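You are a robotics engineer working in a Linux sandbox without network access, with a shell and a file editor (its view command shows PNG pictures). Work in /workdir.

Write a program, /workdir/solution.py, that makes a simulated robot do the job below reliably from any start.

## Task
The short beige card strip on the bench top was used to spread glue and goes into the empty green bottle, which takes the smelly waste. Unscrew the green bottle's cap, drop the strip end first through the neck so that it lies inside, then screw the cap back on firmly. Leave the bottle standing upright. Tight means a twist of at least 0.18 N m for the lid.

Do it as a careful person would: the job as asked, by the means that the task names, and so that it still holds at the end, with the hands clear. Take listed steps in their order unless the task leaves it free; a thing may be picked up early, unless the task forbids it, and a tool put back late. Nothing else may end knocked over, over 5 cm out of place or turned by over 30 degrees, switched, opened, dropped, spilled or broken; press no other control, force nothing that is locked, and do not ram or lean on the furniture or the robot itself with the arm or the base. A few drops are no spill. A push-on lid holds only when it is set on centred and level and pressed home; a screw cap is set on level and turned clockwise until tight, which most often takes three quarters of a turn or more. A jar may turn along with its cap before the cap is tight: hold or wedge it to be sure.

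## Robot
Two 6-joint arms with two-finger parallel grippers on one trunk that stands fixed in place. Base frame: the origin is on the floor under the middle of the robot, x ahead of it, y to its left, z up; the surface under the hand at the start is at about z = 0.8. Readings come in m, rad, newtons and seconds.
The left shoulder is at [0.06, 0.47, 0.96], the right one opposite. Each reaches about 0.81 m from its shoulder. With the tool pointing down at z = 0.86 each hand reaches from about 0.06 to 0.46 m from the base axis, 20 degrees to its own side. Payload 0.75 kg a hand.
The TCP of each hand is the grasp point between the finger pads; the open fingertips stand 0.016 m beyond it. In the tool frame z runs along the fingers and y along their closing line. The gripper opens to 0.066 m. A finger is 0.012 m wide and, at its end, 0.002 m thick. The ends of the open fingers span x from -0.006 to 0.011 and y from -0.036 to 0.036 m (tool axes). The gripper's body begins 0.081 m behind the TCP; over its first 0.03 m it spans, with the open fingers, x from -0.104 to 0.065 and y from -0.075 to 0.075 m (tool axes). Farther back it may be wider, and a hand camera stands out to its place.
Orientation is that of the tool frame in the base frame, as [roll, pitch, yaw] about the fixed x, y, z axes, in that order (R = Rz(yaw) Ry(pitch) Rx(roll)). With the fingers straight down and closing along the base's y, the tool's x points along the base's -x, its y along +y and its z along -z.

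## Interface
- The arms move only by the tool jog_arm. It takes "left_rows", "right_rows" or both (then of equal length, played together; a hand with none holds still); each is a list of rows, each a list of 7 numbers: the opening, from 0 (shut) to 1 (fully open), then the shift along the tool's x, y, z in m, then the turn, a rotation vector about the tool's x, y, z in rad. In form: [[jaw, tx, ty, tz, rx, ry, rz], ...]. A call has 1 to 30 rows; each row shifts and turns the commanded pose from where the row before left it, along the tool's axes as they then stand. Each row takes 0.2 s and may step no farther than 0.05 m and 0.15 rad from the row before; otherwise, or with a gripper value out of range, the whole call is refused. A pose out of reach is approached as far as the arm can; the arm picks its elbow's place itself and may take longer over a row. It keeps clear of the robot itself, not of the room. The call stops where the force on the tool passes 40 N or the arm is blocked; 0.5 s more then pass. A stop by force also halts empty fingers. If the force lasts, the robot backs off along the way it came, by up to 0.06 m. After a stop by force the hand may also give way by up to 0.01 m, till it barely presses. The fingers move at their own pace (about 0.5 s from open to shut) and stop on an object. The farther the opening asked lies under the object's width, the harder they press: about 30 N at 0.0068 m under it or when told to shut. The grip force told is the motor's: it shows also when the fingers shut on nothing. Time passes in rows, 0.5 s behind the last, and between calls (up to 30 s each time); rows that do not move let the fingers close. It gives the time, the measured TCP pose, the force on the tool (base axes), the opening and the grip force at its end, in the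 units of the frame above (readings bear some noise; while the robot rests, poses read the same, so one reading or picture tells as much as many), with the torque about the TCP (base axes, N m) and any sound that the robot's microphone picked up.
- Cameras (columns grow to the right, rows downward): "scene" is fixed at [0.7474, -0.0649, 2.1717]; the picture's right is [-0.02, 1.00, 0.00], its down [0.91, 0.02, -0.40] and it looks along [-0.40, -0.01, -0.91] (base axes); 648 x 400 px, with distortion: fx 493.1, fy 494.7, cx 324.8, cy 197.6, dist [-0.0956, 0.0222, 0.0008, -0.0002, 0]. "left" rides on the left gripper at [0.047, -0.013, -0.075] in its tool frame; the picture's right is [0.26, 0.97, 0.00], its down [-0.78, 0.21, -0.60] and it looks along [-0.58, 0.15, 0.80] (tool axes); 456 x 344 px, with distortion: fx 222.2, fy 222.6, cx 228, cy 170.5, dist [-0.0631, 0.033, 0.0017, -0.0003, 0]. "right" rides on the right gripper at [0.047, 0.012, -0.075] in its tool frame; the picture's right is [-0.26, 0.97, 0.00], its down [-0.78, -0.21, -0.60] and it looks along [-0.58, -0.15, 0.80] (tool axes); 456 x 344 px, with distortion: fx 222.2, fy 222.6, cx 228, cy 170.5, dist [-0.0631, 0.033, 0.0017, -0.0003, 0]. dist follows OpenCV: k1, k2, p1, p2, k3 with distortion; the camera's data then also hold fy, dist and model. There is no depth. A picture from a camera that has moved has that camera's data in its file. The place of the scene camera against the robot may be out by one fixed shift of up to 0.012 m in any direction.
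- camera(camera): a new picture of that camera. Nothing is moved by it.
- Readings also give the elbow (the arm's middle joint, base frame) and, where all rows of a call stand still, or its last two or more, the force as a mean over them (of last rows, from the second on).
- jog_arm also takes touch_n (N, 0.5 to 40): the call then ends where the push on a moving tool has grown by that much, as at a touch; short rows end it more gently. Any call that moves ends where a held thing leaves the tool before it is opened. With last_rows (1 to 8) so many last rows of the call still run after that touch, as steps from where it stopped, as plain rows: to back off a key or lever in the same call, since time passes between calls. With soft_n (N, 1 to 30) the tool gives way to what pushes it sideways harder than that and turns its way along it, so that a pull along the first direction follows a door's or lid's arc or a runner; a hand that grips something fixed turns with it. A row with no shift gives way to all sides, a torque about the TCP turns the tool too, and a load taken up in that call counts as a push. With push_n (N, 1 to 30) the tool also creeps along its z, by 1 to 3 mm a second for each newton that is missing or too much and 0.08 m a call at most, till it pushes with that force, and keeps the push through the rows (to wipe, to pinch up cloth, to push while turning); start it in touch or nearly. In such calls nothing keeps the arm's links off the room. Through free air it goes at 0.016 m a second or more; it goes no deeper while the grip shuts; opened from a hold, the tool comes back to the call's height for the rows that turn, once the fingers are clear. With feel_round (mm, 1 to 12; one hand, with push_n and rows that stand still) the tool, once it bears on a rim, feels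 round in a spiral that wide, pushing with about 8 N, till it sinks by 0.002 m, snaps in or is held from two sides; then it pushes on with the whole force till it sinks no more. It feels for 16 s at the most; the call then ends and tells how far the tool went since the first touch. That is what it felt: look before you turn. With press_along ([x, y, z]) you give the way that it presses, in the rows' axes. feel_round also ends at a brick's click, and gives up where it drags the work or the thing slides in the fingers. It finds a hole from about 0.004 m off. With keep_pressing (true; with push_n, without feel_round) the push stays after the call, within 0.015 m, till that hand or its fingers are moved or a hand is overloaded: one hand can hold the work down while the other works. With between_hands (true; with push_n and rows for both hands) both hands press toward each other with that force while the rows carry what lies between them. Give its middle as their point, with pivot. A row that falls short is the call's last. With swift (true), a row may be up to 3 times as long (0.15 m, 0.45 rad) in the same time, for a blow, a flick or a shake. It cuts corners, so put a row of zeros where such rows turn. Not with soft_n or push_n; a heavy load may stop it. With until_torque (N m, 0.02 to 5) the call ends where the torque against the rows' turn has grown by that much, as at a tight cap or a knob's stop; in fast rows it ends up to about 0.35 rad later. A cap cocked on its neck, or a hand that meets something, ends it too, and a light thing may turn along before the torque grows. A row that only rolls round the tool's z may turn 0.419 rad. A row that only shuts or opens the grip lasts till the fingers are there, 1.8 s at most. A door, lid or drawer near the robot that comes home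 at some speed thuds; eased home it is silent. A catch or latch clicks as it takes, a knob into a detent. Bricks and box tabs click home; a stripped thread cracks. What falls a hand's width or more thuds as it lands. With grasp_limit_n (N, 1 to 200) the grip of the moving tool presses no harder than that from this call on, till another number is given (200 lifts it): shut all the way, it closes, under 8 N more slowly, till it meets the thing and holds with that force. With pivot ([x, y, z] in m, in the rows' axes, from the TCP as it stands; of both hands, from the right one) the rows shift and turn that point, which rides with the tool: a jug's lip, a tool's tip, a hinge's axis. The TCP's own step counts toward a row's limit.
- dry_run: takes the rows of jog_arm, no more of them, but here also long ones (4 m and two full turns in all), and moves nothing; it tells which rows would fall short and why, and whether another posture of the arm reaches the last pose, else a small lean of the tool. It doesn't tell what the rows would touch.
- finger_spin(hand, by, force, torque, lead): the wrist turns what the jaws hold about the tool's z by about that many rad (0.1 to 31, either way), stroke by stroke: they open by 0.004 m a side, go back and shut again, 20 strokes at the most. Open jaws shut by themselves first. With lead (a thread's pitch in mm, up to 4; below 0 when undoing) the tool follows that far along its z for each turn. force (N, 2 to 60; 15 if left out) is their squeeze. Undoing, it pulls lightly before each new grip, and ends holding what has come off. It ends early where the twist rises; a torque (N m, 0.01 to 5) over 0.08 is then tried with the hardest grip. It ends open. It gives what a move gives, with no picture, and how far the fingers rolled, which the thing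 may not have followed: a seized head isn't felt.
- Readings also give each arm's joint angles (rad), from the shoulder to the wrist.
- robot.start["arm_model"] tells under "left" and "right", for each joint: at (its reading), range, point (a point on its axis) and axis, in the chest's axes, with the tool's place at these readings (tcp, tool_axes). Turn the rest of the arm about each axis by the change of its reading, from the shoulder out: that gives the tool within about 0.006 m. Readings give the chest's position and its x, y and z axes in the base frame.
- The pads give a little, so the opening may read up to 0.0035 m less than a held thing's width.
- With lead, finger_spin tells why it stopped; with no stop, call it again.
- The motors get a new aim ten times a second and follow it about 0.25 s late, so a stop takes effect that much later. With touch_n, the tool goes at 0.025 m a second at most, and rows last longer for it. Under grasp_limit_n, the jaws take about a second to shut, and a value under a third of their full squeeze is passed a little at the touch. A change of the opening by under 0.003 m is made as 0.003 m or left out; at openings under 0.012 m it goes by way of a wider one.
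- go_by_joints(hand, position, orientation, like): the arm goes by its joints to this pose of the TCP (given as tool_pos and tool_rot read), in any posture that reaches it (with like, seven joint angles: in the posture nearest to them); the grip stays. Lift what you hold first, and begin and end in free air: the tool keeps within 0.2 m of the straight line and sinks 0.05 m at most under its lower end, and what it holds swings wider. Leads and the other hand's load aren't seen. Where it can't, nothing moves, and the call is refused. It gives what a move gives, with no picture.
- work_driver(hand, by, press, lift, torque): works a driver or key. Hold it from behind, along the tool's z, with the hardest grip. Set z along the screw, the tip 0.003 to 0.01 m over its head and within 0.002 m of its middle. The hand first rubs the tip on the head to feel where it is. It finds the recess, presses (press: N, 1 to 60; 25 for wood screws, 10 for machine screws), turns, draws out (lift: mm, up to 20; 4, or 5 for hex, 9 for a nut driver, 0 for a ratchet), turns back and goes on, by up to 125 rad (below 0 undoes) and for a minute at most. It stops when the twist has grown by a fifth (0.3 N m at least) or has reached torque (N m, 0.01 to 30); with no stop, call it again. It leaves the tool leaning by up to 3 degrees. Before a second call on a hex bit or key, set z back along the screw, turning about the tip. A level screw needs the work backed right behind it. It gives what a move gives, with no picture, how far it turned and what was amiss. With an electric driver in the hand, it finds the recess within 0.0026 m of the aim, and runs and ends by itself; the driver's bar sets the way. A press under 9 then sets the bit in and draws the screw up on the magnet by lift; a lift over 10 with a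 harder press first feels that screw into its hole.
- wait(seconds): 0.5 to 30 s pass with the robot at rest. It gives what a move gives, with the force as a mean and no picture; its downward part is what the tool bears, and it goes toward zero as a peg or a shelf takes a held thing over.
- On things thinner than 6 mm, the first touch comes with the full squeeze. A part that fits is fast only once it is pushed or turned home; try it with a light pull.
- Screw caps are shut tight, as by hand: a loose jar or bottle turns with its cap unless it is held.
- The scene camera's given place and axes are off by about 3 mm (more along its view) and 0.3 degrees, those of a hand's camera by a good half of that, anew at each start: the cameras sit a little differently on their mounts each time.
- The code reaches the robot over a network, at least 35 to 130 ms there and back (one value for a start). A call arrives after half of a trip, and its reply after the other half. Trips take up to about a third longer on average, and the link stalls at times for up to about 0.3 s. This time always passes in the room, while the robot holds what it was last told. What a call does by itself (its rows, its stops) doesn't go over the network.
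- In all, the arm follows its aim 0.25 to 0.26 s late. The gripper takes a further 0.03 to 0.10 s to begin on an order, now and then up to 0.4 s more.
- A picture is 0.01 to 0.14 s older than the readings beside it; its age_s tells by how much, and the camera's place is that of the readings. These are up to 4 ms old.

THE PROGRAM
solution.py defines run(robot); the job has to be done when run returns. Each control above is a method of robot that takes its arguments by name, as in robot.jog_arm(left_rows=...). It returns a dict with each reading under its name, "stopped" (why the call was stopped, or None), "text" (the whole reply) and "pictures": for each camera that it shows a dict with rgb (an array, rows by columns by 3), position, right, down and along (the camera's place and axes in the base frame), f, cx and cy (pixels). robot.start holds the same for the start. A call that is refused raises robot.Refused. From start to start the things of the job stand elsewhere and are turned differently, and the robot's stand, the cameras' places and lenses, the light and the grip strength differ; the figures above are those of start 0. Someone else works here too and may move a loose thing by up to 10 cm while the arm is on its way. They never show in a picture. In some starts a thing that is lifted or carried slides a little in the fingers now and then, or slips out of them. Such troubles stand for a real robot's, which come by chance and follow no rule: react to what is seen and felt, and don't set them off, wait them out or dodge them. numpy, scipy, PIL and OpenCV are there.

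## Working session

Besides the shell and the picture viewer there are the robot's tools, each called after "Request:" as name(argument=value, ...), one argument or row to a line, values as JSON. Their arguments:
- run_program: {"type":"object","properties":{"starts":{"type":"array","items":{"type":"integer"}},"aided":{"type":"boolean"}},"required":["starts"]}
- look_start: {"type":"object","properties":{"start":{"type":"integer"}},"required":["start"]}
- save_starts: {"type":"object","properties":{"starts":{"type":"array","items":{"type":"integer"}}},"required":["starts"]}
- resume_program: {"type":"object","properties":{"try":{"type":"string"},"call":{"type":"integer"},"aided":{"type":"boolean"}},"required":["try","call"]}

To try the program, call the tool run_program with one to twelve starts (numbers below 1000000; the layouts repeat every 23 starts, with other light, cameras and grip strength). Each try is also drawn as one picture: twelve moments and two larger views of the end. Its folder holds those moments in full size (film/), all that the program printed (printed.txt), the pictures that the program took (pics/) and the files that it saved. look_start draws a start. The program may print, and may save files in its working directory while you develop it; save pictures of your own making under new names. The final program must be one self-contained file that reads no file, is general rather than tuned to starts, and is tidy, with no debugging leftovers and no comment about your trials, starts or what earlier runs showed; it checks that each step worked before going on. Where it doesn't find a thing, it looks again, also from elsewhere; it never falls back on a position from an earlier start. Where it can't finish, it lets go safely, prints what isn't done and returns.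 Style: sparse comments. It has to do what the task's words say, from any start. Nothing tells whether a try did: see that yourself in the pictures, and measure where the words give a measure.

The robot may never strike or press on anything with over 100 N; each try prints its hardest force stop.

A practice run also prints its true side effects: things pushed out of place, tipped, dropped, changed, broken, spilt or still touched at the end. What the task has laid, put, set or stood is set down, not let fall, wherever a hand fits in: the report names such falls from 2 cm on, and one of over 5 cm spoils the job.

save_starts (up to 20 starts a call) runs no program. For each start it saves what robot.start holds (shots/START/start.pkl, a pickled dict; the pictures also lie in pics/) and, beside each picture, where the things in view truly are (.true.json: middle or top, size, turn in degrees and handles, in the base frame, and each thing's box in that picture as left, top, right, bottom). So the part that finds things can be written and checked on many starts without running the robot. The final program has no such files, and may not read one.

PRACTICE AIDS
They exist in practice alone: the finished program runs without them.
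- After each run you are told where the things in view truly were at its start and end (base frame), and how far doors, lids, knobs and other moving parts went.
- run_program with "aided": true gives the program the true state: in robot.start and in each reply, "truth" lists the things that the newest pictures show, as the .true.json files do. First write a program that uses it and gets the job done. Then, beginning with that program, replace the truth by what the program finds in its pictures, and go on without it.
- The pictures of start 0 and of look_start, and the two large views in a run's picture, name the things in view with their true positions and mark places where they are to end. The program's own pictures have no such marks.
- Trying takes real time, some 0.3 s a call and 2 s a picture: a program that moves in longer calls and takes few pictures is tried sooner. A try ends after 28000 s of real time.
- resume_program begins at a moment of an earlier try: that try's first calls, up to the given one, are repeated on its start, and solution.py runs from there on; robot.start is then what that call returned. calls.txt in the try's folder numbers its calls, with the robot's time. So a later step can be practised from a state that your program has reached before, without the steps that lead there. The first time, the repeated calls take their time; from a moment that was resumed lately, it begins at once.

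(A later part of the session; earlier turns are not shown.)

```bash
cd /workdir && sed -n 1,520p solution.py
```

```text
"""Puts the card strip into the green bottle and screws the cap back on."""
from collections import namedtuple
from functools import cache, partial
from itertools import product

import cv2
import numpy as np
from scipy.spatial.transform import Rotation

BENCH = 0.8
UP = np.array([0.0, 0.0, 1.0])
LEVEL = np.array([1.0, 1.0, 0.0])
norm = np.linalg.norm


class Setback(Exception):
    """A step did not work and may be tried again."""


class Lost(Setback):
    """A thing is in none of the views."""


def turn(vector):
    return cv2.Rodrigues(np.asarray(vector, float))[0]


def rotvec(R):
    return Rotation.from_matrix(R).as_rotvec()


def unit(v):
    return v / (norm(v, axis=-1, keepdims=True) + 1e-12)


def wrap(angle):
    return (angle + np.pi) % (2 * np.pi) - np.pi


def toward(heading):
    return np.array([np.cos(heading), np.sin(heading), 0.0])


def bearing(v):
    return np.arctan2(v[1], v[0])


def apart(a, b):
    return norm((a - b)[..., :2], axis=-1)


def on_bench(p):
    return p * LEVEL + BENCH * UP


def tool_axes(heading, tilt=0.0, roll=0.0):
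    """The tool leaning from straight down toward a heading, and rolled about its fingers."""
    return turn([0, 0, heading]) @ turn([0, np.pi - tilt, 0]) @ turn([0, 0, roll])


def grid(xs, ys, z=BENCH):
    return np.stack(np.meshgrid(xs, ys, [z], indexing='ij'), -1)[:, :, 0]


def blur(image, sigma):
    return cv2.GaussianBlur(image, (0, 0), sigma)


def disc(radius):
    return cv2.getStructuringElement(cv2.MORPH_ELLIPSE, (2 * radius + 1, 2 * radius + 1))


def morph(mask, operation, radius):
    return cv2.morphologyEx(mask.astype(np.uint8), operation, disc(radius)) > 0


def sample(image, uv, how=cv2.INTER_LINEAR):
    uv = uv.astype(np.float32)
    return cv2.remap(image, uv[..., 0], uv[..., 1], how)


class View:
    """A picture with the place of its camera."""

    def __init__(self, picture):
        self.rgb = np.asarray(picture['rgb'], np.float32)
        self.soft = blur(self.rgb, 0.7)
        self.p = np.array(picture['position'], float)
        axes = np.array([picture['right'], picture['down'], picture['along']], float).T
        self.R = Rotation.from_matrix(axes).as_matrix()
        self.focal = np.array([picture['f'], picture.get('fy', picture['f'])])
        self.centre = np.array([picture['cx'], picture['cy']])
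        self.dist = picture.get('dist', np.zeros(5))
        self.hidden = np.zeros(self.rgb.shape[:2], bool)

    def project(self, points, p=None, R=None):
        q = (points - (self.p if p is None else p)) @ (self.R if R is None else R)
        depth = np.maximum(q[..., 2], 1e-4)
        x, y = np.clip(q[..., 0] / depth, -2, 2), np.clip(q[..., 1] / depth, -2, 2)
        k1, k2, p1, p2, k3 = self.dist
        r2 = x * x + y * y
        gain = 1 + r2 * (k1 + r2 * (k2 + r2 * k3))
        u = x * gain + 2 * p1 * x * y + p2 * (r2 + 2 * x * x)
        v = y * gain + 2 * p2 * x * y + p1 * (r2 + 2 * y * y)
        return np.stack([u, v], -1) * self.focal + self.centre

    def shows(self, uv):
        seen = (uv > 3).all(-1) & (uv < np.array(self.hidden.shape[::-1]) - 4).all(-1)
        seen[seen] = ~self.hidden[uv[seen][:, 1].astype(int), uv[seen][:, 0].astype(int)]
        return seen

    def hide(self, corners):
        mask = np.zeros(self.hidden.shape, np.uint8)
        cv2.fillConvexPoly(mask, cv2.convexHull(self.project(corners).round().astype(np.int32)), 1)
        self.hidden = self.hidden | morph(mask, cv2.MORPH_DILATE, 4)


def wood_mask(rgb):
    f = np.log(blur(rgb, 1.2) + 2)
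    red, yellow, light = f[..., 0] - f[..., 1], f[..., 1] - f[..., 2], f[..., 1]
    brown = (red > 0.06) & (red < 0.55) & (yellow > 0.05) & (yellow < 0.55) & (red + yellow > 0.2) & (light > 3.8)
    if brown.sum() < 500:
        return np.zeros(red.shape, bool)
    red, yellow, light = (v - np.median(v[brown]) for v in (red, yellow, light))
    return (np.abs(red) < 0.09) & (np.abs(yellow) < 0.13) & (light > -0.55) & (light < 0.5)


def patched(mask, radius):
    return morph(cv2.medianBlur(mask.astype(np.uint8), 3), cv2.MORPH_CLOSE, radius)


def grain(image, mask, sigma):
    weight = mask.astype(np.float32)
    fine, coarse = (blur(image * weight, s) / (blur(weight, s) + 1e-4) for s in (sigma, 4 * sigma))
    return (fine - coarse) * weight


class Bench:
    """The free band of the bench top as the fixed camera shows it. Its grain places the hand cameras."""
    CELL, DEPTH = 0.002, 0.29

    def __init__(self, view):
        self.points = grid(np.arange(0.16, 0.8, self.CELL), np.arange(-0.6, 0.56, self.CELL))
        x = self.points[..., 0]
        self.image, wood = self.flatten(view, self.layers(view), wood_mask(view.rgb), view.p, view.R, self.points)
        wood = patched(wood, 1)
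        _, label, stats, _ = cv2.connectedComponentsWithStats((~wood).astype(np.uint8))
        wood |= (stats[:, 4] * self.CELL ** 2 < 0.002)[label]
        clear = cv2.morphologyEx(wood.astype(np.uint8), cv2.MORPH_OPEN, disc(20), borderValue=0) > 0
        spans = []
        for column in clear.T:
            first = column.argmax()
            length = np.argmin(np.r_[column[first:], False])
            if length * self.CELL > 0.15:
                spans.append(x[[first, first + length - 1], 0])
        if not spans:
            raise Setback('the bench top is not in sight')
        fronts, backs = np.transpose(spans)
        self.front = np.percentile(fronts, 30)
        self.back = min(np.percentile(backs, 65), self.front + self.DEPTH)
        self.view, self.corners = view, ((self.front - 0.02, -0.55), (self.back + 0.07, 0.55))
        self.mask = morph(clear, cv2.MORPH_ERODE, 3) & (x > self.front + 0.008) & (x < self.back - 0.004)

    @staticmethod
    def layers(view):
        grey = np.log(view.rgb.mean(2) + 5)
        return grey, blur(grey, 1.2), blur(grey, 2.4)

    def flatten(self, view, layers, wood, p, R, points):
        uv = view.project(points, p, R)
        depth, distance = (points - p) @ R[:, 2], norm(points - p, axis=-1)
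        pixels = view.focal[0] * self.CELL / np.maximum(depth, 1e-3)
        sharp, soft, softer = (sample(layer, uv) for layer in layers)
        a, b = np.clip(pixels / 1.5 - 1, 0, 1), np.clip(pixels / 3 - 1, 0, 1)
        image = (sharp * (1 - a) + soft * a) * (1 - b) + softer * b
        mask = sample(wood.astype(np.uint8), uv, cv2.INTER_NEAREST) > 0
        return image.astype(np.float32), mask & (depth > 0.3 * distance) & (p[2] - BENCH > 0.5 * distance)

    def locate(self, view):
        """The camera's true place and axes with their covariance, or None."""
        layers, wood = self.layers(view), morph(patched(wood_mask(view.rgb), 3), cv2.MORPH_ERODE, 2)
        p, R = view.p, view.R
        rows, columns = np.nonzero(self.flatten(view, layers, wood, p, R, self.points)[1])
        if len(rows) < 1500:
            return None
        box = tuple(slice(max(v.min() - 30, 0), v.max() + 30) for v in (rows, columns))
        points, known, known_mask = self.points[box], self.image[box], self.mask[box]

        pad = int((0.02 + 0.2 * (p[2] - BENCH)) / self.CELL)
        padded = np.pad(np.clip(grain(known, known_mask, 1.5), -0.08, 0.08), pad)
        for angles in (np.arange(-12, 13, 2), np.arange(-2, 3)):
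            matches = []
            for angle in np.radians(angles):
                turned = turn(angle * UP) @ R
                image, mask = self.flatten(view, layers, wood, p, turned, points)
                if mask.sum() < 1000:
                    return None
                seen = np.clip(grain(image, mask, 1.5), -0.08, 0.08)
                energy = cv2.matchTemplate(padded ** 2, mask.astype(np.float32), cv2.TM_CCORR).clip(1e-3)
                match = cv2.matchTemplate(padded, seen, cv2.TM_CCORR) / np.sqrt(energy * (seen ** 2).sum())
                shift = np.r_[np.unravel_index(match.argmax(), match.shape), pad] - pad
                matches.append((match.max(), turned, shift * self.CELL, points[mask].mean(0)))
            _, R, shift, middle = max(matches, key=lambda m: m[0])
            R = turn(np.cross(unit(middle - p), unit(middle + shift - p))) @ R

        prior = np.repeat([0.015, 0.08], 3) ** -2
        for sigma in (3, 1.6, 0.9):
            for _ in range(8):
                image, mask = self.flatten(view, layers, wood, p, R, points)
                mask &= known_mask
                core = morph(mask, cv2.MORPH_ERODE, 2)
                if core.sum() < 600:
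                    return None
                a, b = (grain(v, mask, sigma) for v in (known, image))
                a, b = (np.tanh(v / (4 * np.median(np.abs(v[core])) + 1e-6)) for v in (a, b))
                gx, gy = (g[core] for g in np.gradient((a + b) / 2, self.CELL))
                ray = points[core] - p
                slope = np.c_[gx, gy, -(gx * ray[:, 0] + gy * ray[:, 1]) / ray[:, 2]]
                J, residual = np.c_[slope, np.cross(ray, slope)], (b - a)[core]
                spread = 1.48 * np.median(np.abs(residual))
                weight = 1 / (spread ** 2 + residual ** 2 / 4) / (12 * sigma ** 2)
                H = J.T @ (J * weight[:, None]) + np.diag(prior)
                moved = np.r_[p - view.p, rotvec(R @ view.R.T)]
                step = 1.3 * np.linalg.solve(H, J.T @ (weight * residual) - prior * moved)
                p, R = p + step[:3], turn(step[3:]) @ R
                if np.abs(step).max() < 1e-4:
                    break
        if np.corrcoef(a[core], b[core])[0, 1] < 0.55:
            return None
        return p, R, np.linalg.inv(H)


# Shapes in metres. The profiles of round things are rows of height and radius.
NECK_R, RING_R, RING_Z, RIM = 0.0127, 0.0163, 0.1863, 0.203
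CAP_R, CAP_H, CAP_TOP = 0.0162, 0.016, 0.206
BODY = np.array([[0.0, 0.026], [0.006, 0.0301], [0.129, 0.0297], [0.1806, NECK_R], [RIM, NECK_R]])
LABEL, TAPER = (0.04, 0.102), 0.33
STRIP_L, STRIP_W = 0.05, 0.018
CAP = np.array([[-CAP_H, CAP_R], [0.0, CAP_R]])
CAPPED = np.r_[BODY[:-1], [[CAP_TOP - CAP_H - 1e-5, NECK_R]], CAP + [CAP_TOP, 0]]
GREEN, PALE, RED, ANY = np.array([[-0.5, 1, -0.5], [0.5, 0, 0.5], [1, -0.3, 0], [0, 0, 0]])


def greenness(view):
    f = blur(view.rgb, 0.8)
    return np.clip(f @ GREEN / (f.mean(2) + 15) / 0.12 - 1, 0, 1).astype(np.float32)


def spot(view, profile, near, span):
    """Where on the bench an upright solid of this profile best covers the picture's green, and how well."""
    seen = (~view.hidden).astype(np.float32)
    green = greenness(view) * seen
    heights = np.linspace(*profile[[0, -1], 0], 16)[1:-1]
    widths = np.interp(heights, *profile.T)[:, None] * [-0.8, -0.4, 0, 0.4, 0.8, -1.4, 1.4]
    for pitch in (0.008, 0.002):
        steps = np.arange(-span, span + 1e-4, pitch)
        feet = grid(near[0] + steps, near[1] + steps).reshape(-1, 1, 1, 3)
        across = unit(np.cross(UP, feet - view.p))
        uv = view.project(feet + (heights - profile[0, 0])[:, None, None] * UP + widths[..., None] * across)
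        hit, known = (sample(v, uv.reshape(len(feet), -1, 2)).reshape(uv.shape[:3]).mean(1) for v in (green, seen))
        cover = hit[:, :5].mean(1)
        score = cover + 0.4 * (1 - known[:, :5].mean(1)) - 0.5 * hit[:, 5:].mean(1)
        best, feet = score.argmax(), feet.reshape(-1, 3)
        near, span = feet[(score > score[best] - 0.02) & (apart(feet, feet[best]) < 0.02)].mean(0), 0.014
    return near, cover[best]


def find_edges(image, uv, normals, tints, reach):
    """Along each normal, the offset and height of the step at which the tint falls off."""
    offsets = np.arange(-reach - 2, reach + 2.01, 0.5)
    along = normals[:, ::-1] * [1, -1]
    lines = uv[:, None] + offsets[:, None] * normals[:, None]
    colours = np.mean([sample(image, lines + k * along[:, None]) for k in (-1.5, 0, 1.5)], axis=0)
    drop, offsets = colours[:, :-4] - colours[:, 4:], offsets[2:-2]
    step = np.where(tints.any(1)[:, None], np.einsum('ijk,ik->ij', drop, tints), norm(drop, axis=2))
    a, b, c = step[:, :-2], step[:, 1:-1], step[:, 2:]
    height = b * ((b >= a) & (b >= c))
    pick = np.arange(len(uv)), (height * np.exp(-0.5 * (offsets[1:-1] / reach) ** 2)).argmax(1)
    fraction = (a - c)[pick] / np.minimum((a - 2 * b + c)[pick], -1e-6)
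    return offsets[1:-1][pick[1]] + 0.25 * np.clip(fraction, -1, 1), height[pick]


def fit(view, outline, p, R, spread, reaches=(12, 8, 5, 3, 2, 2)):
    """Moves a frame till its outline lies on the picture's edges. Gives it with the share of edges met."""
    start, start_axes, prior = p, R, np.r_[spread, 1e-4] ** -2.0
    for reach in reaches:
        points, normals, tints = outline(R.T @ (view.p - p))
        points, normals = p + points @ R.T, normals @ R.T
        uv = view.project(points)
        keep = view.shows(uv) & ((points - view.p) @ view.R[:, 2] > 0.01)
        if keep.sum() < 12:
            return start, start_axes, 0.0
        points, normals, tints, uv = points[keep], normals[keep], tints[keep], uv[keep]
        flow = np.stack([view.project(points + 1e-4 * axis) - uv for axis in np.eye(3)], -1) / 1e-4
        along = np.einsum('ijk,ik->ij', flow, np.cross(normals, points - view.p))
        outward = unit(along[:, ::-1] * [1, -1])
        outward *= np.sign(np.einsum('ij,ijk,ik->i', outward, flow, normals))[:, None]
        offset, height = find_edges(view.soft, uv, outward, tints, reach)
        slope = np.einsum('ij,ijk->ik', outward, flow)
        J = np.c_[slope @ R, np.cross(points - p, slope) @ R]
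        moved, step = np.r_[R.T @ (p - start), rotvec(start_axes.T @ R)], np.zeros(6)
        for scale in reach / np.array([1, 2, 4, 4]):
            weight = np.clip(height / 15 - 0.2, 0, 1) / (1 + ((offset - J @ step) / max(scale, 0.6)) ** 2) ** 2
            weight /= max(scale, 1.0) ** 2
            H = J.T @ (J * weight[:, None]) + np.diag(prior)
            step = np.linalg.solve(H, J.T @ (weight * offset) - prior * moved)
        p, R = p + R @ step[:3], R @ turn(step[3:])
    return p, R, np.mean((np.abs(offset - J @ step) < 1.2) & (height > 6))


def pierced(points, eye, profile, begin, end):
    """Whether the lines of sight cut the solid between these distances beyond the points."""
    along = points[:, None] + np.arange(begin, end, 0.002)[:, None] * unit(points - eye)[:, None]
    return (norm(along[..., :2], axis=-1) < np.interp(along[..., 2], *profile.T, left=0, right=0) - 3e-4).any(1)


def flanks(eye, profile, heights):
    radius = np.interp(heights, *profile.T)
    slope = (np.interp(heights + 5e-4, *profile.T) - np.interp(heights - 5e-4, *profile.T)) / 1e-3
    cosine = (radius - slope * (heights - eye[2])) / norm(eye[:2])
    seen = np.abs(cosine) < 0.98
    angle = bearing(eye) + np.r_[np.arccos(cosine[seen]), -np.arccos(cosine[seen])]
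    radius, slope, heights = (np.tile(v[seen], 2) for v in (radius, slope, heights))
    out = np.c_[np.cos(angle), np.sin(angle)]
    return np.c_[out * radius[:, None], heights], np.c_[out, -slope]


def circle(eye, radius, height):
    """Points of a level circle, their outward normals as seen, and how far each faces the eye."""
    angle = np.linspace(0, 2 * np.pi, 60, endpoint=False)
    out = np.c_[np.cos(angle), np.sin(angle), 0 * angle]
    points = out * radius + height * UP
    normals = unit(np.cross(np.cross(UP, out), points - eye))
    return points, normals * np.sign((normals * out).sum(1))[:, None], (unit(eye - points) * out).sum(1)


def rims(profile):
    return np.concatenate([circle(UP, radius, height)[0] for height, radius in profile])


def gather(parts):
    return [np.concatenate(v) for v in zip(*((p, n, np.broadcast_to(t, p.shape)) for p, n, t in parts))]


def bottle_outline(eye, capped):
    profile, radius, height = (CAPPED, CAP_R, CAP_TOP) if capped else (BODY, NECK_R, RIM)
    parts = [(*flanks(eye, BODY, np.arange(0.008, 0.178, 0.003)), GREEN)]
    for level, sign in zip(LABEL, (-1, 1)):
        points, normals, facing = circle(eye, 0.03, level)
        near = facing > 0.15
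        parts.append((points[near], normals[near] * sign * np.sign(normals[near, 2:]), RED))
    shoulder, normals, facing = circle(eye, *BODY[2, ::-1])
    crease = (facing < 0) & (facing + TAPER * unit(eye - shoulder)[:, 2] > 0)
    parts.append((shoulder[crease], normals[crease], GREEN))
    top, top_normals, facing = circle(eye, radius, height)
    outer = (facing > 0) != (eye[2] > height)
    heads = [(*flanks(eye, profile, np.arange(0.192, height - 0.001, 0.002)), capped),
             (top[outer], top_normals[outer], capped)]
    if eye[2] > RING_Z:
        heads.append((*circle(eye, RING_R, RING_Z)[:2], True))
    for points, normals, pale in heads:
        backed = pierced(points, eye, BODY, 0.004, 0.22)
        parts.append((points[~backed], normals[~backed], GREEN))
        if pale:
            parts.append((points[backed], normals[backed], PALE))
    if capped and eye[2] > height:
        parts.append((top[~outer], top_normals[~outer], ANY))
    points, normals, tints = gather(parts)
    seen = ~pierced(points, eye, profile, -0.22, -0.003)
    return points[seen], normals[seen], tints[seen]


def strip_outline(eye, free):
    """In a frame at the pinch, with z toward the free end and y across the strip. The lit rear end has two edges."""
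    face, half, rear = 0.001 * np.sign(eye[0]), STRIP_W / 2, free - STRIP_L
    parts = []
    for a, b, outward, tint in (((face, -half, free), (face, half, free), (0, 0, 1), (RED - GREEN) / 4),
                                ((face, -half, rear), (face, half, rear), (0, 0, 1), PALE),
                                ((-face, -half, rear), (-face, half, rear), (0, 0, -1), PALE),
                                ((face, -half, rear), (face, -half, free), (0, -1, 0), ANY),
                                ((face, half, rear), (face, half, free), (0, 1, 0), ANY)):
        points = np.linspace(a, b, int(norm(np.subtract(a, b)) / 0.001))[1:-1]
        normals = unit(np.cross(points[-1] - points[0], points - eye))
        parts.append((points, normals * np.sign(normals @ outward)[:, None], tint))
    return gather(parts)


def cap_outline(eye):
    """In a frame at the middle of the cap's top."""
    top, top_normals, facing = circle(eye, CAP_R, 0.0)
    low, low_normals, low_facing = circle(eye, CAP_R, -CAP_H)
    return gather([(top, top_normals, np.where(facing[:, None] > 0, ANY, GREEN)),
                   (low[low_facing > 0], low_normals[low_facing > 0], GREEN),
                   (*flanks(eye, CAP, np.arange(-0.014, -0.001, 0.002)), GREEN)])


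def against_wood(view, low, high, height):
    """The picture laid flat in cells of a millimetre: points, colours, wood, and log colours over the wood's around."""
    points = grid(np.arange(low[0], high[0], 0.001), np.arange(low[1], high[1], 0.001), BENCH + height)
    uv = view.project(points)
    colour = blur(sample(view.rgb, uv) + 2, 0.7)
    wood = sample(patched(wood_mask(view.rgb), 2).astype(np.float32), uv, cv2.INTER_NEAREST)
    wood *= (points - view.p) @ view.R[:, 2] > 0.02

    def widely(image):
        small = cv2.resize(image, None, fx=0.125, fy=0.125, interpolation=cv2.INTER_AREA)
        return cv2.resize(blur(small, 4), image.shape[1::-1])

    share = widely(wood) + 1e-5
    contrast = np.log(colour / (widely(colour * wood[..., None]) / share[..., None] + 1e-3))
    return points, colour, wood, contrast.transpose(2, 0, 1) * (share > 0.05)


def patches(mask, least, most):
    """The mask's parts with so many cells, each with a margin and with the ring beyond that."""
    count, label, stats, _ = cv2.connectedComponentsWithStats(mask.astype(np.uint8))
    for k in range(1, count):
        if least < stats[k, 4] < most:
            near = morph(label == k, cv2.MORPH_DILATE, 3)
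            yield label == k, near, morph(label == k, cv2.MORPH_DILATE, 8) & ~near


def extent(points):
    """The length, width and place (middle and axis) of a patch."""
    spread, axes = np.linalg.eigh(np.cov(points[:, :2].T))
    return *np.sqrt(12 * spread[::-1]), (on_bench(points.mean(0)), np.r_[axes[:, 1], 0])


def strip_in(view, low, high):
    """The place of the pale patch between two corners of the bench that is shaped like the strip, or None."""
    points, colour, wood, (red, green, blue) = against_wood(view, low, high, 0.002)
    pale = morph((green > 0.25) & (blue > 0.15) & (green > red) & (red > 0.1), cv2.MORPH_OPEN, 2)
    outside = np.pad(colour[1:-1, 1:-1].max(2) < 3, 1, constant_values=True)
    found = []
    for core, near, around in patches(pale, 400, 2000):
        halfway = (np.median(colour[core, 1]) + np.median(colour[around, 1])) / 2
        patch = points[morph(near & (colour[..., 1] > halfway), cv2.MORPH_OPEN, 1)]
        if len(patch) < 100 or outside[near].any():
            continue
        length, width, place = extent(patch)
        misfit = [(length - STRIP_L) / 0.005, (width - STRIP_W) / 0.003,
                  (1 - len(patch) * 1e-6 / (length * width)) / 0.06, (1 - wood[around].mean()) / 0.3]
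        found.append((norm(misfit) ** 2, place))
    misfit, place = min(found, key=lambda f: f[0], default=(np.inf, None))
    return place if misfit < 3 else None


def upright_strip_in(view, bench):
    """The place of a new streak of the card's hue, as the fixed camera shows the strip on an edge, or None."""
    points, _, wood, now = against_wood(view, *bench.corners, STRIP_W / 2)
    red, green, _ = now - against_wood(bench.view, *bench.corners, STRIP_W / 2)[3]
    hue = blur(np.minimum(green - red, now[1] - now[0]), 1.5)
    for core, _, around in patches(hue > 0.035, 120, 1500):
        length, _, place = extent(points[core])
        if 0.025 < length < 0.07 and 0.06 < hue[core].max() < 0.2 and wood[around].mean() > 0.9:
            return place
    return None


def card_in_mouth(view, mouth):
    """Whether the mouth, seen from above, shows a patch that is about as pale as the wood around and yellower."""
    steps = np.arange(-0.008, 0.0081, 0.0005)
    points = grid(mouth[0] + steps, mouth[1] + steps, mouth[2])
    wood = np.median(view.rgb[wood_mask(view.rgb)], axis=0)
    red, green, blue = np.log((sample(view.soft, view.project(points)) + 2) / (wood + 2)).transpose(2, 0, 1)
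    card = (green > -0.9) & (green - red > 0.03) & (green - red < 0.25) & (np.abs(green - blue) < 0.3)
    return morph(card & (apart(points, mouth) < 0.008), cv2.MORPH_OPEN, 2).sum() > 40


BEARING_N = 18
# A held thing. Its seats are frames in the hand's from which its outline is fitted; the first is the intended one.
Load = namedtuple('Load', 'name width tilt outline corners tip seats spread reaches')


class Robot:
    """The robot's calls, with the newest readings kept."""

    def __init__(self, robot):
        self.robot, self.readings = robot, robot.start

    def call(self, name, **arguments):
        try:
            reply = getattr(self.robot, name)(**arguments)
        except self.robot.Refused as refusal:
            raise Setback(f'{name} was refused: {refusal}')
        if 'left_tool_pos' in reply:
            self.readings = reply
        return reply

    def view(self, camera):
        return View(self.call('camera', camera=camera)['pictures'][camera])


class Hand:
    """One arm. Its poses are the readings corrected by the joint offsets that its camera has shown."""
    UPPER, FORE, TOOL = np.array([0.0595, 0, 0.3]), 0.3, 0.1998
    LINKS = (0 * UP, UPPER, FORE * UP, 0 * UP, 0 * UP, TOOL * UP)
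    SAG = np.array([0, -1.2, 0, 0, 0, 0])
    FINGER = np.array([[x, y, z] for z, xs, thick in (
        (0.016, (-0.003, 0.008), 0.003), (-0.02, (-0.009, 0.02), 0.014),
        (-0.045, (-0.014, 0.028), 0.022), (-0.06, (-0.02, 0.03), 0.03)) for x in xs
        for y in (0.05 * (0.016 - z), thick)])
    HULL = np.array([[x, side * y, z] for side in (-1, 1) for xs, ys, zs in (
        ((-0.005, 0.01), (0.023,), (0.016,)),
        ((-0.01, 0.02), (0.034,), (-0.02,)),
        ((-0.015, 0.025), (0.045,), (-0.05,)),
        ((-0.03, 0.03), (0.04, 0.075), (-0.081, -0.105)),
        ((-0.104, -0.06, 0.065), (0.025,), (-0.081, -0.13)),
        ((-0.04, 0.04), (0.035,), (-0.16, -0.2, -0.24))) for x, y, z in product(xs, ys, zs)])
    WIDEST = 0.066

    def __init__(self, robot, side):
        self.robot, self.side = robot, side
        start, used = robot.robot.start, [0, 1, 3, 4, 5, 6]
        model = start['arm_model'][side]
        self.shoulder = np.add(start['chest position'], model['point'][1])
        self.limits = np.array(model['range'])[used].T
        self.signs = np.where((side == 'left') & np.array([1, 0, 0, 1, 0, 1], bool), -1, 1)
        self.offsets, self.shift = np.zeros(6), np.zeros(3)
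        self.doubt = np.diag(np.array([0.02, 0.008, 0.008, 0.05, 0.035, 0.08, 0.008, 0.008, 0.005]) ** 2)
```

```bash
cd /workdir && sed -n 520,1000p solution.py
```

```text
        self.doubt = np.diag(np.array([0.02, 0.008, 0.008, 0.05, 0.035, 0.08, 0.008, 0.008, 0.005]) ** 2)
        self.slack, self.opening = np.zeros(6), 1.0
        self.load = self.seat = self.eye = self.way_out = None

    def read(self, name):
        return np.array(self.robot.readings[f'{self.side}_{name}'])

    def gap(self):
        return float(self.read('finger_gap'))

    def read_pose(self):
        return self.read('tool_pos'), Rotation.from_euler('xyz', self.read('tool_rot')).as_matrix()

    def chain(self, q):
        p, R, axes, pivots = self.shoulder, np.eye(3), [], []
        for angle, k, link in zip(q, (2, 1, 1, 2, 1, 2), self.LINKS):
            axes.append(R[:, k])
            pivots.append(p)
            R = R @ turn(np.eye(3)[k] * angle)
            p = p + R @ link
        return p, R, np.c_[np.cross(axes, p - pivots), axes].T

    def joints(self):
        q = np.delete(self.read('joint angles'), 2) * self.signs
        (p, R), (near, near_axes, J) = self.read_pose(), self.chain(q)
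        weight = np.repeat([1, 0.3], 3)
        J, miss = J * weight[:, None], np.r_[p - near, rotvec(R @ near_axes.T)] * weight
        return q + np.linalg.solve(J.T @ J + 1e-3 * np.eye(6), J.T @ miss)

    def pose(self):
        p, R, _ = self.chain(self.joints() + self.offsets)
        return p + self.shift, R

    def solve(self, p, R, like=(0, 0, 0, 0, 1.0, 0), margin=0.03):
        """The joint readings for a pose, nearest to the given ones, or None if it is out of reach."""
        wrist = p - self.shift - self.shoulder - self.TOOL * R[:, 2]
        span, upper = norm(wrist), norm(self.UPPER)
        if not 0.15 < span < upper + self.FORE - margin / 3:
            return None
        lean, base = np.arctan2(norm(wrist[:2]), wrist[2]), bearing(wrist)
        shoulder = lean - np.arccos((upper ** 2 + span ** 2 - self.FORE ** 2) / (2 * upper * span))
        shoulder -= np.arctan2(self.UPPER[0], self.UPPER[2])
        fore = lean + np.arccos((self.FORE ** 2 + span ** 2 - upper ** 2) / (2 * self.FORE * span))
        M = (turn([0, 0, base]) @ turn([0, fore, 0])).T @ R
        a, b, c = np.arctan2(M[1, 2], M[0, 2]), np.arccos(np.clip(M[2, 2], -1, 1)), np.arctan2(M[2, 1], -M[2, 0])
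        options = [wrap(np.r_[base, shoulder, fore - shoulder, angles] - self.offsets)
                   for angles in ((a, b, c), (a + np.pi, -b, c + np.pi))]
        options = [q for q in options if (q > self.limits[0] + margin).all() and (q < self.limits[1] - margin).all()]
        return min(options, key=lambda q: norm(q[3:5] - like[3:5]), default=None)

    def sweep(self, points, R):
        """The room that the arm takes up at these points, or None if it cannot go straight between them."""
        postures = [self.solve(p, R, margin=0.04) for p in points]
        awkward = any(q is None or abs(q[4]) < 0.25 or abs(q[5]) > 2.9 for q in postures)
        if awkward or np.ptp(postures, axis=0).max() > 1.3:
            return None
        return np.concatenate([self.hull(q) for q in postures])

    def hull(self, q):
        p, R, _ = self.chain(q + self.offsets)
        wrist = p - self.TOOL * R[:, 2]
        elbow = self.shoulder + turn(q[0] * UP) @ turn([0, q[1], 0]) @ self.UPPER
        return np.r_[p + self.HULL @ R.T, np.linspace(wrist, elbow, 5) - 0.04 * UP] + self.shift

    def heading(self, p):
        return bearing(p - self.shoulder)

    def look(self, bench=None):
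        """A picture placed by the corrected pose. With the bench given, the correction is renewed from it."""
        view = self.robot.view(self.side)
        p, R = self.read_pose()
        for side in (-1, 1):
            view.hide(p + (self.FINGER + [0, self.gap() / 2, 0]) * [1, side, 1] @ R.T)
        self.eye, eye_axes = R.T @ (view.p - p), R.T @ view.R
        p, R = self.pose()
        view.p, view.R = p + R @ self.eye, R @ eye_axes
        found = bench and bench.locate(view)
        if found:
            self.learn(view, *found)
            p, R = self.pose()
            view.p, view.R = p + R @ self.eye, R @ eye_axes
        return view

    def holds(self):
        return bool(self.load) and abs(self.gap() / self.load.width - 1) < 0.13

    def take(self, load):
        self.load, self.seat = load, load.seats[0]
        return self.holds()

    def check_load(self):
        if self.load and not self.holds():
            raise Setback(f'the {self.load.name} slipped out of the fingers')

    def tip(self):
        return self.seat[0] + self.seat[1] @ self.load.tip

    def load_tilt(self):
        """The tilt of the hand at which the held thing lies as it did on the bench."""
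        return self.load.tilt + rotvec(self.seat[1] @ self.load.seats[0][1].T)[1]

    def look_past_load(self, bench=None):
        self.check_load()
        view, (p, R) = self.look(bench), self.pose()
        if self.load:
            view.hide(p + (self.seat[0] + self.load.corners @ self.seat[1].T) @ R.T)
        return view

    def see_load(self, enough):
        """Renews the seat of the held thing if this share of its outline is met. Tells whether it was."""
        self.check_load()
        view, load, (p, R) = self.look(), self.load, self.pose()
        fits = [fit(view, load.outline, p + R @ origin, R @ axes, load.spread, load.reaches)
                for origin, axes in [self.seat, *load.seats]]
        best, tip = max(f[2] for f in fits), p + R @ self.tip()
        good = [f[:2] for f in fits if f[2] > best - 0.05]
        origin, axes = min(good, key=lambda f: norm(f[0] + f[1] @ load.tip - tip))
        if best > enough:
            self.seat = R.T @ (origin - p), R.T @ axes
        return best > enough

    def learn(self, view, p, R, covariance):
        self.doubt += np.diag(np.repeat([0.0007, 0.002, 0.0003], 3) ** 2)
        tip, _, J = self.chain(self.joints() + self.offsets)
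        J[:3] += np.cross(J[3:].T, view.p - tip - self.shift).T
        H = np.c_[J, np.eye(6, 3)]
        miss = np.r_[p - view.p, rotvec(R @ view.R.T)]
        spread = H @ self.doubt @ H.T + 6 * covariance + np.diag(np.repeat([0.0007, 0.003], 3) ** 2)
        if miss @ np.linalg.solve(spread, miss) > 45:
            self.doubt *= 2
            return
        gain = self.doubt @ H.T @ np.linalg.inv(spread)
        step = gain @ miss
        self.offsets, self.shift = self.offsets + step[:6], self.shift + step[6:]
        self.doubt -= gain @ H @ self.doubt

    def play(self, steps, **options):
        rows = [[self.opening, *map(float, step)] for step in steps]
        for first in range(0, len(rows), 30):
            reply = self.robot.call('jog_arm', **{f'{self.side}_rows': rows[first:first + 30]}, **options)
            if reply['stopped']:
                self.slack = -self.SAG
                return reply['stopped']
        return None

    @staticmethod
    def backlash(q):
        """How far each joint's aim has to lead it before it moves; the shoulder's grows with its load."""
        reach = np.sin(q[1] + 0.2) + np.sin(q[1] + q[2])
        return np.array([0.0025, 0.006 + 0.009 * reach, 0.006, 0.003, 0.003, 0.002])

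    def follow(self, path, gently=False, **options):
        """Goes through joint readings, leading each joint by its play. Gives the reason of a stop."""
        begin = q = self.joints()
        slack, steps, pace = self.slack.copy(), [], 0.2 if gently else 1.0
        aims = [q + self.backlash(q) * (self.SAG + slack)]
        for goal in path:
            moving = np.abs(goal - q) * len(path) > 0.0015
            slack[moving] = np.sign(goal - q)[moving]
            aims += [v + self.backlash(v) * (self.SAG + slack) for v in ((q, goal) if gently else (goal,))]
            q = goal
        poses = [self.chain(aim)[:2] for aim in aims]
        for (p, R), (next_p, next_R) in zip(poses, poses[1:]):
            shift, twist = R.T @ (next_p - p), rotvec(R.T @ next_R)
            n = int(max(norm(shift) / 0.049, norm(twist) / 0.148) / pace) + 1
            steps += [np.r_[turn(twist * k / n).T @ shift, twist] / n for k in range(n)]
        stopped = self.play(steps + [np.zeros(6)] * 2, **options)
        if not stopped:
            end = self.joints()
            stuck = np.clip((q - end) / self.backlash(q) + slack, -1, 1)
            self.slack = np.where(np.abs(end - begin) > 0.003, slack, stuck)
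        return stopped

    def line(self, p, R=None, step=0.035, **options):
        start, start_axes = self.pose()
        twist = np.zeros(3) if R is None else rotvec(start_axes.T @ R)
        n = int(max(norm(p - start) / step, norm(twist) / 0.11)) + 1
        path = [self.joints()]
        for k in np.arange(1, n + 1) / n:
            q = self.solve(start + (p - start) * k, start_axes @ turn(twist * k), path[-1], margin=0)
            if q is None or np.abs(q - path[-1]).max() > 0.9:
                raise Setback(f'the {self.side} hand cannot go straight to {p.round(3)}')
            path.append(q)
        return self.follow(path[1:], **options)

    def move(self, p, R=None, step=0.035, gently=False):
        stopped = self.line(p, R, step, gently=gently)
        if stopped:
            raise Setback(stopped)

    def settle(self, p, R, within=0.001, tries=5):
        for _ in range(tries):
            self.move(p, R)
            now, axes = self.pose()
            if self.read('wrist_force')[2] > BEARING_N and now[2] > p[2] + 0.001:
                self.nudge(0.005 * UP)
                break
            if apart(now, p) < within and abs(now[2] - p[2]) < within + 0.002 and norm(rotvec(axes.T @ R)) < 0.02:
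                break

    def swing(self, goal):
        start = self.joints()
        n = int(np.max(np.abs(goal - start) / [0.06, 0.06, 0.08, 0.12, 0.12, 0.14])) + 1
        stopped = self.follow(np.linspace(start, goal, n + 1)[1:])
        if stopped:
            raise Setback(stopped)

    def nudge(self, shift):
        """Shifts the commanded pose, whatever the hand bears on. Gives how far the hand went."""
        before, R = self.pose()
        n = int(norm(shift) / 0.003) + 1
        self.play([np.r_[R.T @ shift / n, 0, 0, 0]] * n + [np.zeros(6)] * 2)
        return self.pose()[0] - before

    def touch_down(self, p, R):
        """Lowers the hand toward p till it sinks no more, then eases off."""
        aim = p + 0.003 * UP
        self.move(aim, R, step=0.004)
        for _ in range(8):
            if self.read('wrist_force')[2] > BEARING_N:
                break
            aim = aim - 0.0025 * UP
            if self.nudge(-0.0025 * UP)[2] > -0.0007 and self.pose()[0][2] - aim[2] > 0.006:
                break
        self.nudge(np.clip(self.pose()[0][2] - aim[2], 0.003, 0.012) * UP)

    def roll(self, angle, rise=0.0, pace=0.3, **options):
        n = int(abs(angle) / pace) + 1
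        stopped = self.play([[0, 0, -rise / n, 0, 0, angle / n]] * n + [np.zeros(6)] * 2, **options)
        return stopped

    def grip(self, gap, force=200):
        self.opening = min(gap / self.WIDEST, 1.0)
        self.play([np.zeros(6)] * (4 if force > 30 else 10), grasp_limit_n=force)
        return self.gap()


TIP = np.array([0.0075, 0, 0.016])
CAP_GAP, STRIP_GAP = 0.031, 0.0175
GRIP_Z, CAP_GRIP, LIFT, CLUTTER_H = 0.095, 0.003, 0.014, 0.13
GRIP_TILT, STROKE, LEAN, SLANT, TOPPLE = 1.42, 2.8, 0.5, 0.35, 0.12
TORQUE = 0.3  # The 0.18 N m that make the cap tight, and room for the wrist's friction.
TRIES = 12
ASIDE = (0, -0.003, 0.003)
Pinch = namedtuple('Pinch', 'hand along skew tilt')


def seats(origin, axes, pivot, shifts, pitches):
    """A frame after each slide along its own axes and each turn about the line between the fingers."""
    turns = [turn([0, pitch, 0]) for pitch in pitches]
    return [(pivot + T @ (origin + axes @ shift - pivot), T @ axes) for shift in product(*shifts) for T in turns]


def held_cap():
    top = CAP_GRIP * UP
    return Load('cap', CAP_GAP, 0.0, cap_outline, rims(CAP), -CAP_H * UP,
                seats(top, np.diag([1, -1, -1]), top, (ASIDE, ASIDE, [0]), (0, 0.1, -0.1)),
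                [0.004, 0.003, 0.004, 0.01, 0.1], (8, 5, 3, 2, 2))


def held_strip(plan):
    free, axes = 0.04 - 0.009 * np.tan(abs(plan.skew)), turn([0, plan.tilt - np.pi / 2, 0])
    corners = np.array(list(product((-0.001, 0.001), (-STRIP_W / 2, STRIP_W / 2), (free - STRIP_L, free))))
    pinch, shifts = TIP - 0.001 * axes[:, 0], ([0], ASIDE, (0, -0.004, 0.004, -0.008, 0.008))
    return Load('strip', STRIP_GAP, plan.tilt, partial(strip_outline, free=free), corners, free * UP,
                seats(pinch, axes, pinch, shifts, (0, -0.15, 0.15, 0.3, 0.45)),
                [0.002, 0.003, 0.004, 0.02, 0.1], (7, 4, 3, 2, 2))


def held_bottle(hand, foot, capped):
    (p, R), shifts = hand.pose(), ((0, -0.012, -0.024, 0.012), [0], (0, -0.012))
    axes = R.T @ turn(hand.heading(foot) * UP)
    return Load('bottle', hand.gap(), 0.0, partial(bottle_outline, capped=capped), rims(BODY), 0 * UP,
                seats(R.T @ (foot - p), axes, 0 * UP, shifts, (0, -0.15, 0.15, -0.3, 0.3)),
                [0.02, 0.004, 0.01, 0.03, 0.2], (24, 14, 8, 4, 2, 2))


def pinch_pose(plan, middle, axis):
    axis = axis * np.sign(axis @ plan.along)
    R = tool_axes(bearing(axis) + plan.skew, plan.tilt)
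    return middle - (0.015 - 0.009 * np.tan(abs(plan.skew))) * axis - R @ TIP, R


def from_bottle(points, foot):
    outside = apart(points, foot[..., None, :]) - np.interp(points[:, 2] - BENCH, *CAPPED.T)
    above = points[:, 2] - BENCH - CAP_TOP
    return (np.hypot(outside.clip(0), above.clip(0)) + np.maximum(outside, above).clip(None, 0)).min(-1)


class Job:
    def __init__(self, robot):
        self.robot = Robot(robot)
        self.left, self.right = Hand(self.robot, 'left'), Hand(self.robot, 'right')
        self.bench = self.foot = self.home = self.strip = self.cap = None
        self.capped = self.tight = self.upset = True
        self.landed, self.tried = False, []

    # Moving about

    def from_clutter(self, points):
        return np.maximum(self.bench.back - 0.01 - points[:, 0], points[:, 2] - BENCH - CLUTTER_H).min()

    def clearance(self, hand, q):
        points = hand.hull(q)
        room = points[:, 2].min() - BENCH
        if self.foot is not None:
            room = min(room, from_bottle(points, self.foot), self.from_clutter(points))
        return room

    def travel(self, hand, p, R, like=(0, 0, 0, 0, 1.0, 0)):
        """Takes a hand to a pose by its joints, drawn in on the way where that keeps it clearer."""
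        start, goal = hand.joints(), hand.solve(p, R, like, margin=0.01)
        if goal is None:
            raise Setback(f'the {hand.side} hand cannot reach {p.round(3)}')
        first, last = (np.r_[q[0], -0.3, 1.5, q[3:]] for q in (start, goal))
        routes = [[goal], [(start + last) / 2, goal], [(first + goal) / 2, goal], [first, last, goal]]

        def room(route):
            path = np.concatenate([np.linspace(a, b, 9)[1:] for a, b in zip([start] + route, route)])
            return min(0.03, *(self.clearance(hand, q) for q in path))

        for q in max(routes, key=room):
            hand.swing(q)

    def leave(self, hand):
        """Takes a hand out of its work, opened unless it carries something."""
        way, hand.way_out = hand.way_out, None
        if way is not None:
            if not hand.holds():
                hand.grip(hand.WIDEST)
            try:
                hand.line(hand.pose()[0] + way, step=0.012)
            except Setback:
                hand.nudge(way)
        if hand.load and not hand.holds():
            hand.load = None
            hand.grip(hand.WIDEST)

    def put_down(self, hand):
        """Lays the held thing on a free spot that the hand reaches."""
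        middle, side = (self.bench.front + self.bench.back) / 2, np.sign(hand.shoulder[1])
        others = [p for p in (self.foot, self.cap, self.strip and self.strip[0]) if p is not None]
        places = grid([middle - 0.02, middle + 0.02], side * np.arange(0.06, 0.41, 0.02)).reshape(-1, 3)
        options = []
        for place, swivel in product(places, (0, -0.6, 0.6, -1.2, 1.2)):
            R = tool_axes(hand.heading(place) + swivel, np.clip(hand.load_tilt(), 0, 0.9))
            p = place - R @ hand.tip()
            points = hand.sweep((p - 0.01 * UP, p + 0.09 * UP), R)
            if points is not None:
                room = min(0.2, 4 * from_bottle(points, self.foot), 8 * self.from_clutter(points),
                           *apart(np.array(others), place))
                detour = 0.05 * norm(place[:2] - [middle - 0.02, 0.34 * side]) + 0.02 * abs(swivel)
                options.append((room - detour, place, p, R))
        if not options:
            raise Setback(f'there is no place for the {hand.load.name}')
        _, place, p, R = max(options, key=lambda option: option[0])
        self.travel(hand, p + 0.08 * UP, R)
        hand.way_out = 0.08 * UP
        hand.move(p + 0.012 * UP, R, step=0.015)
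        hand.touch_down(p, R)
        hand.check_load()
        if hand.load.name == 'cap':
            self.cap = place
        hand.load = None
        self.leave(hand)

    def rest(self, hand):
        self.leave(hand)
        if hand.load:
            self.put_down(hand)
        place = np.array([0.27, 0.45 * np.sign(hand.shoulder[1]), 1.13])
        if norm(hand.pose()[0] - place) > 0.03:
            self.travel(hand, place, tool_axes(0))

    def clear_hands(self):
        self.rest(self.left)
        self.rest(self.right)

    # Finding things

    def overviews(self):
        """Views of the whole bench: the fixed camera's, then those of the hands."""
        self.clear_hands()
        view = self.robot.view('scene')
        self.bench = self.bench or Bench(view)
        yield view
        for hand in (self.left, self.right):
            for heading in -np.sign(hand.shoulder[1]) * np.array([0.3, 0.8, 1.2]):
                self.travel(hand, on_bench(hand.shoulder) + 0.36 * toward(heading) + 0.3 * UP, tool_axes(heading))
                yield hand.look(self.bench)
            self.rest(hand)

    def find_bottle(self):
        for view in self.overviews():
            foot, cover = spot(view, CAPPED if self.capped else BODY, np.array([0.4, 0.1, BENCH]), 0.4)
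            if cover > 0.7:
                self.foot = foot
                return
        raise Lost('no upright green bottle is in sight')

    def find_strip(self):
        for view in self.overviews():
            self.strip = strip_in(view, *self.bench.corners)
            if self.strip:
                return
        raise Lost('the card strip is not in sight')

    def find_cap(self):
        """Finds the cap on the bench, or else takes it to be on the bottle."""
        for view in self.overviews():
            view.hide(self.foot + rims(BODY + [0, 0.012]))
            place, cover = spot(view, CAP, np.array([0.4, 0.1, BENCH]), 0.45)
            if cover > 0.7:
                self.cap = place
                return
        self.capped = True

    def refresh(self):
        if self.upset:
            self.find_bottle()
            if not self.capped and self.cap is None:
                self.find_cap()
            self.upset = False

    def see_bottle(self, hand, level=False, height_doubt=0.002):
        """Renews the bottle's place from a hand's picture. Gives the middle of its mouth."""
        view = hand.look_past_load(self.bench if level else None)
        outline, spread = partial(bottle_outline, capped=self.capped), [0.02, 0.02, height_doubt, 0.01, 0.01]
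        near, _ = spot(view, BODY, self.foot, 0.13)
        fits = [fit(view, outline, start, np.eye(3), spread) for start in (near, self.foot)]
        foot, axes, quality = max(fits, key=lambda f: f[2])
        if quality < 0.5:
            raise Setback('the bottle is not where it was')
        moved = apart(foot, self.foot)
        self.foot = on_bench(foot + GRIP_Z * axes[:, 2])
        if moved > 0.035:
            raise Setback('the bottle has moved')
        return foot + RIM * axes[:, 2]

    def strip_inside(self):
        """Looks down through the neck for the strip."""
        hand = self.left
        self.rest(self.right)
        R = self.drop_axes(hand, self.foot, 0.8)
        self.travel(hand, self.foot + 0.27 * UP - 0.03 * R[:, 2], R)
        hand.way_out = 0.04 * UP
        mouth = self.see_bottle(hand, level=True)
        hand.settle(mouth + 0.115 * UP - R @ hand.eye, R, within=0.002)
        return card_in_mouth(hand.look(), mouth)

    def see_strip(self, hand, level=False):
        middle, axis = self.strip
        found = strip_in(hand.look(self.bench if level else None), middle - 0.08, middle + 0.08)
        if not found or apart(found[0], middle) > 0.03 or abs(found[1] @ axis) < 0.97:
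            raise Setback('the strip is not where it was')
        self.strip = found

    def see_cap(self, level=False):
        """Renews the place of the cap on the bench. Gives the middle of its top."""
        view = self.left.look(self.bench if level else None)
        view.hide(self.foot + rims(BODY + [0, 0.005]))
        near, _ = spot(view, CAP, self.cap, 0.04)
        top, _, quality = fit(view, cap_outline, near + CAP_H * UP, np.eye(3), [0.02, 0.02, 0.005, 0.01, 0.01])
        self.cap = on_bench(top) if quality > 0.5 else None
        if self.cap is None:
            raise Setback('the cap is not where it was')
        return top

    # Planning

    def side_grip(self, foot, back=0.0):
        heading = self.right.heading(foot)
        return foot + GRIP_Z * UP - back * toward(heading), tool_axes(heading, GRIP_TILT)

    def can_hold(self, foot):
        return self.right.solve(*self.side_grip(foot, -0.005), margin=0.04) is not None

    def drop_axes(self, hand, foot, tilt, lean=0.0):
        """The hand's axes that hang a strip, pinched with this tilt, end down and leaning in its own plane."""
        side = np.sign(hand.shoulder[1])
        heading = hand.heading(foot) + 0.25 * side
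```

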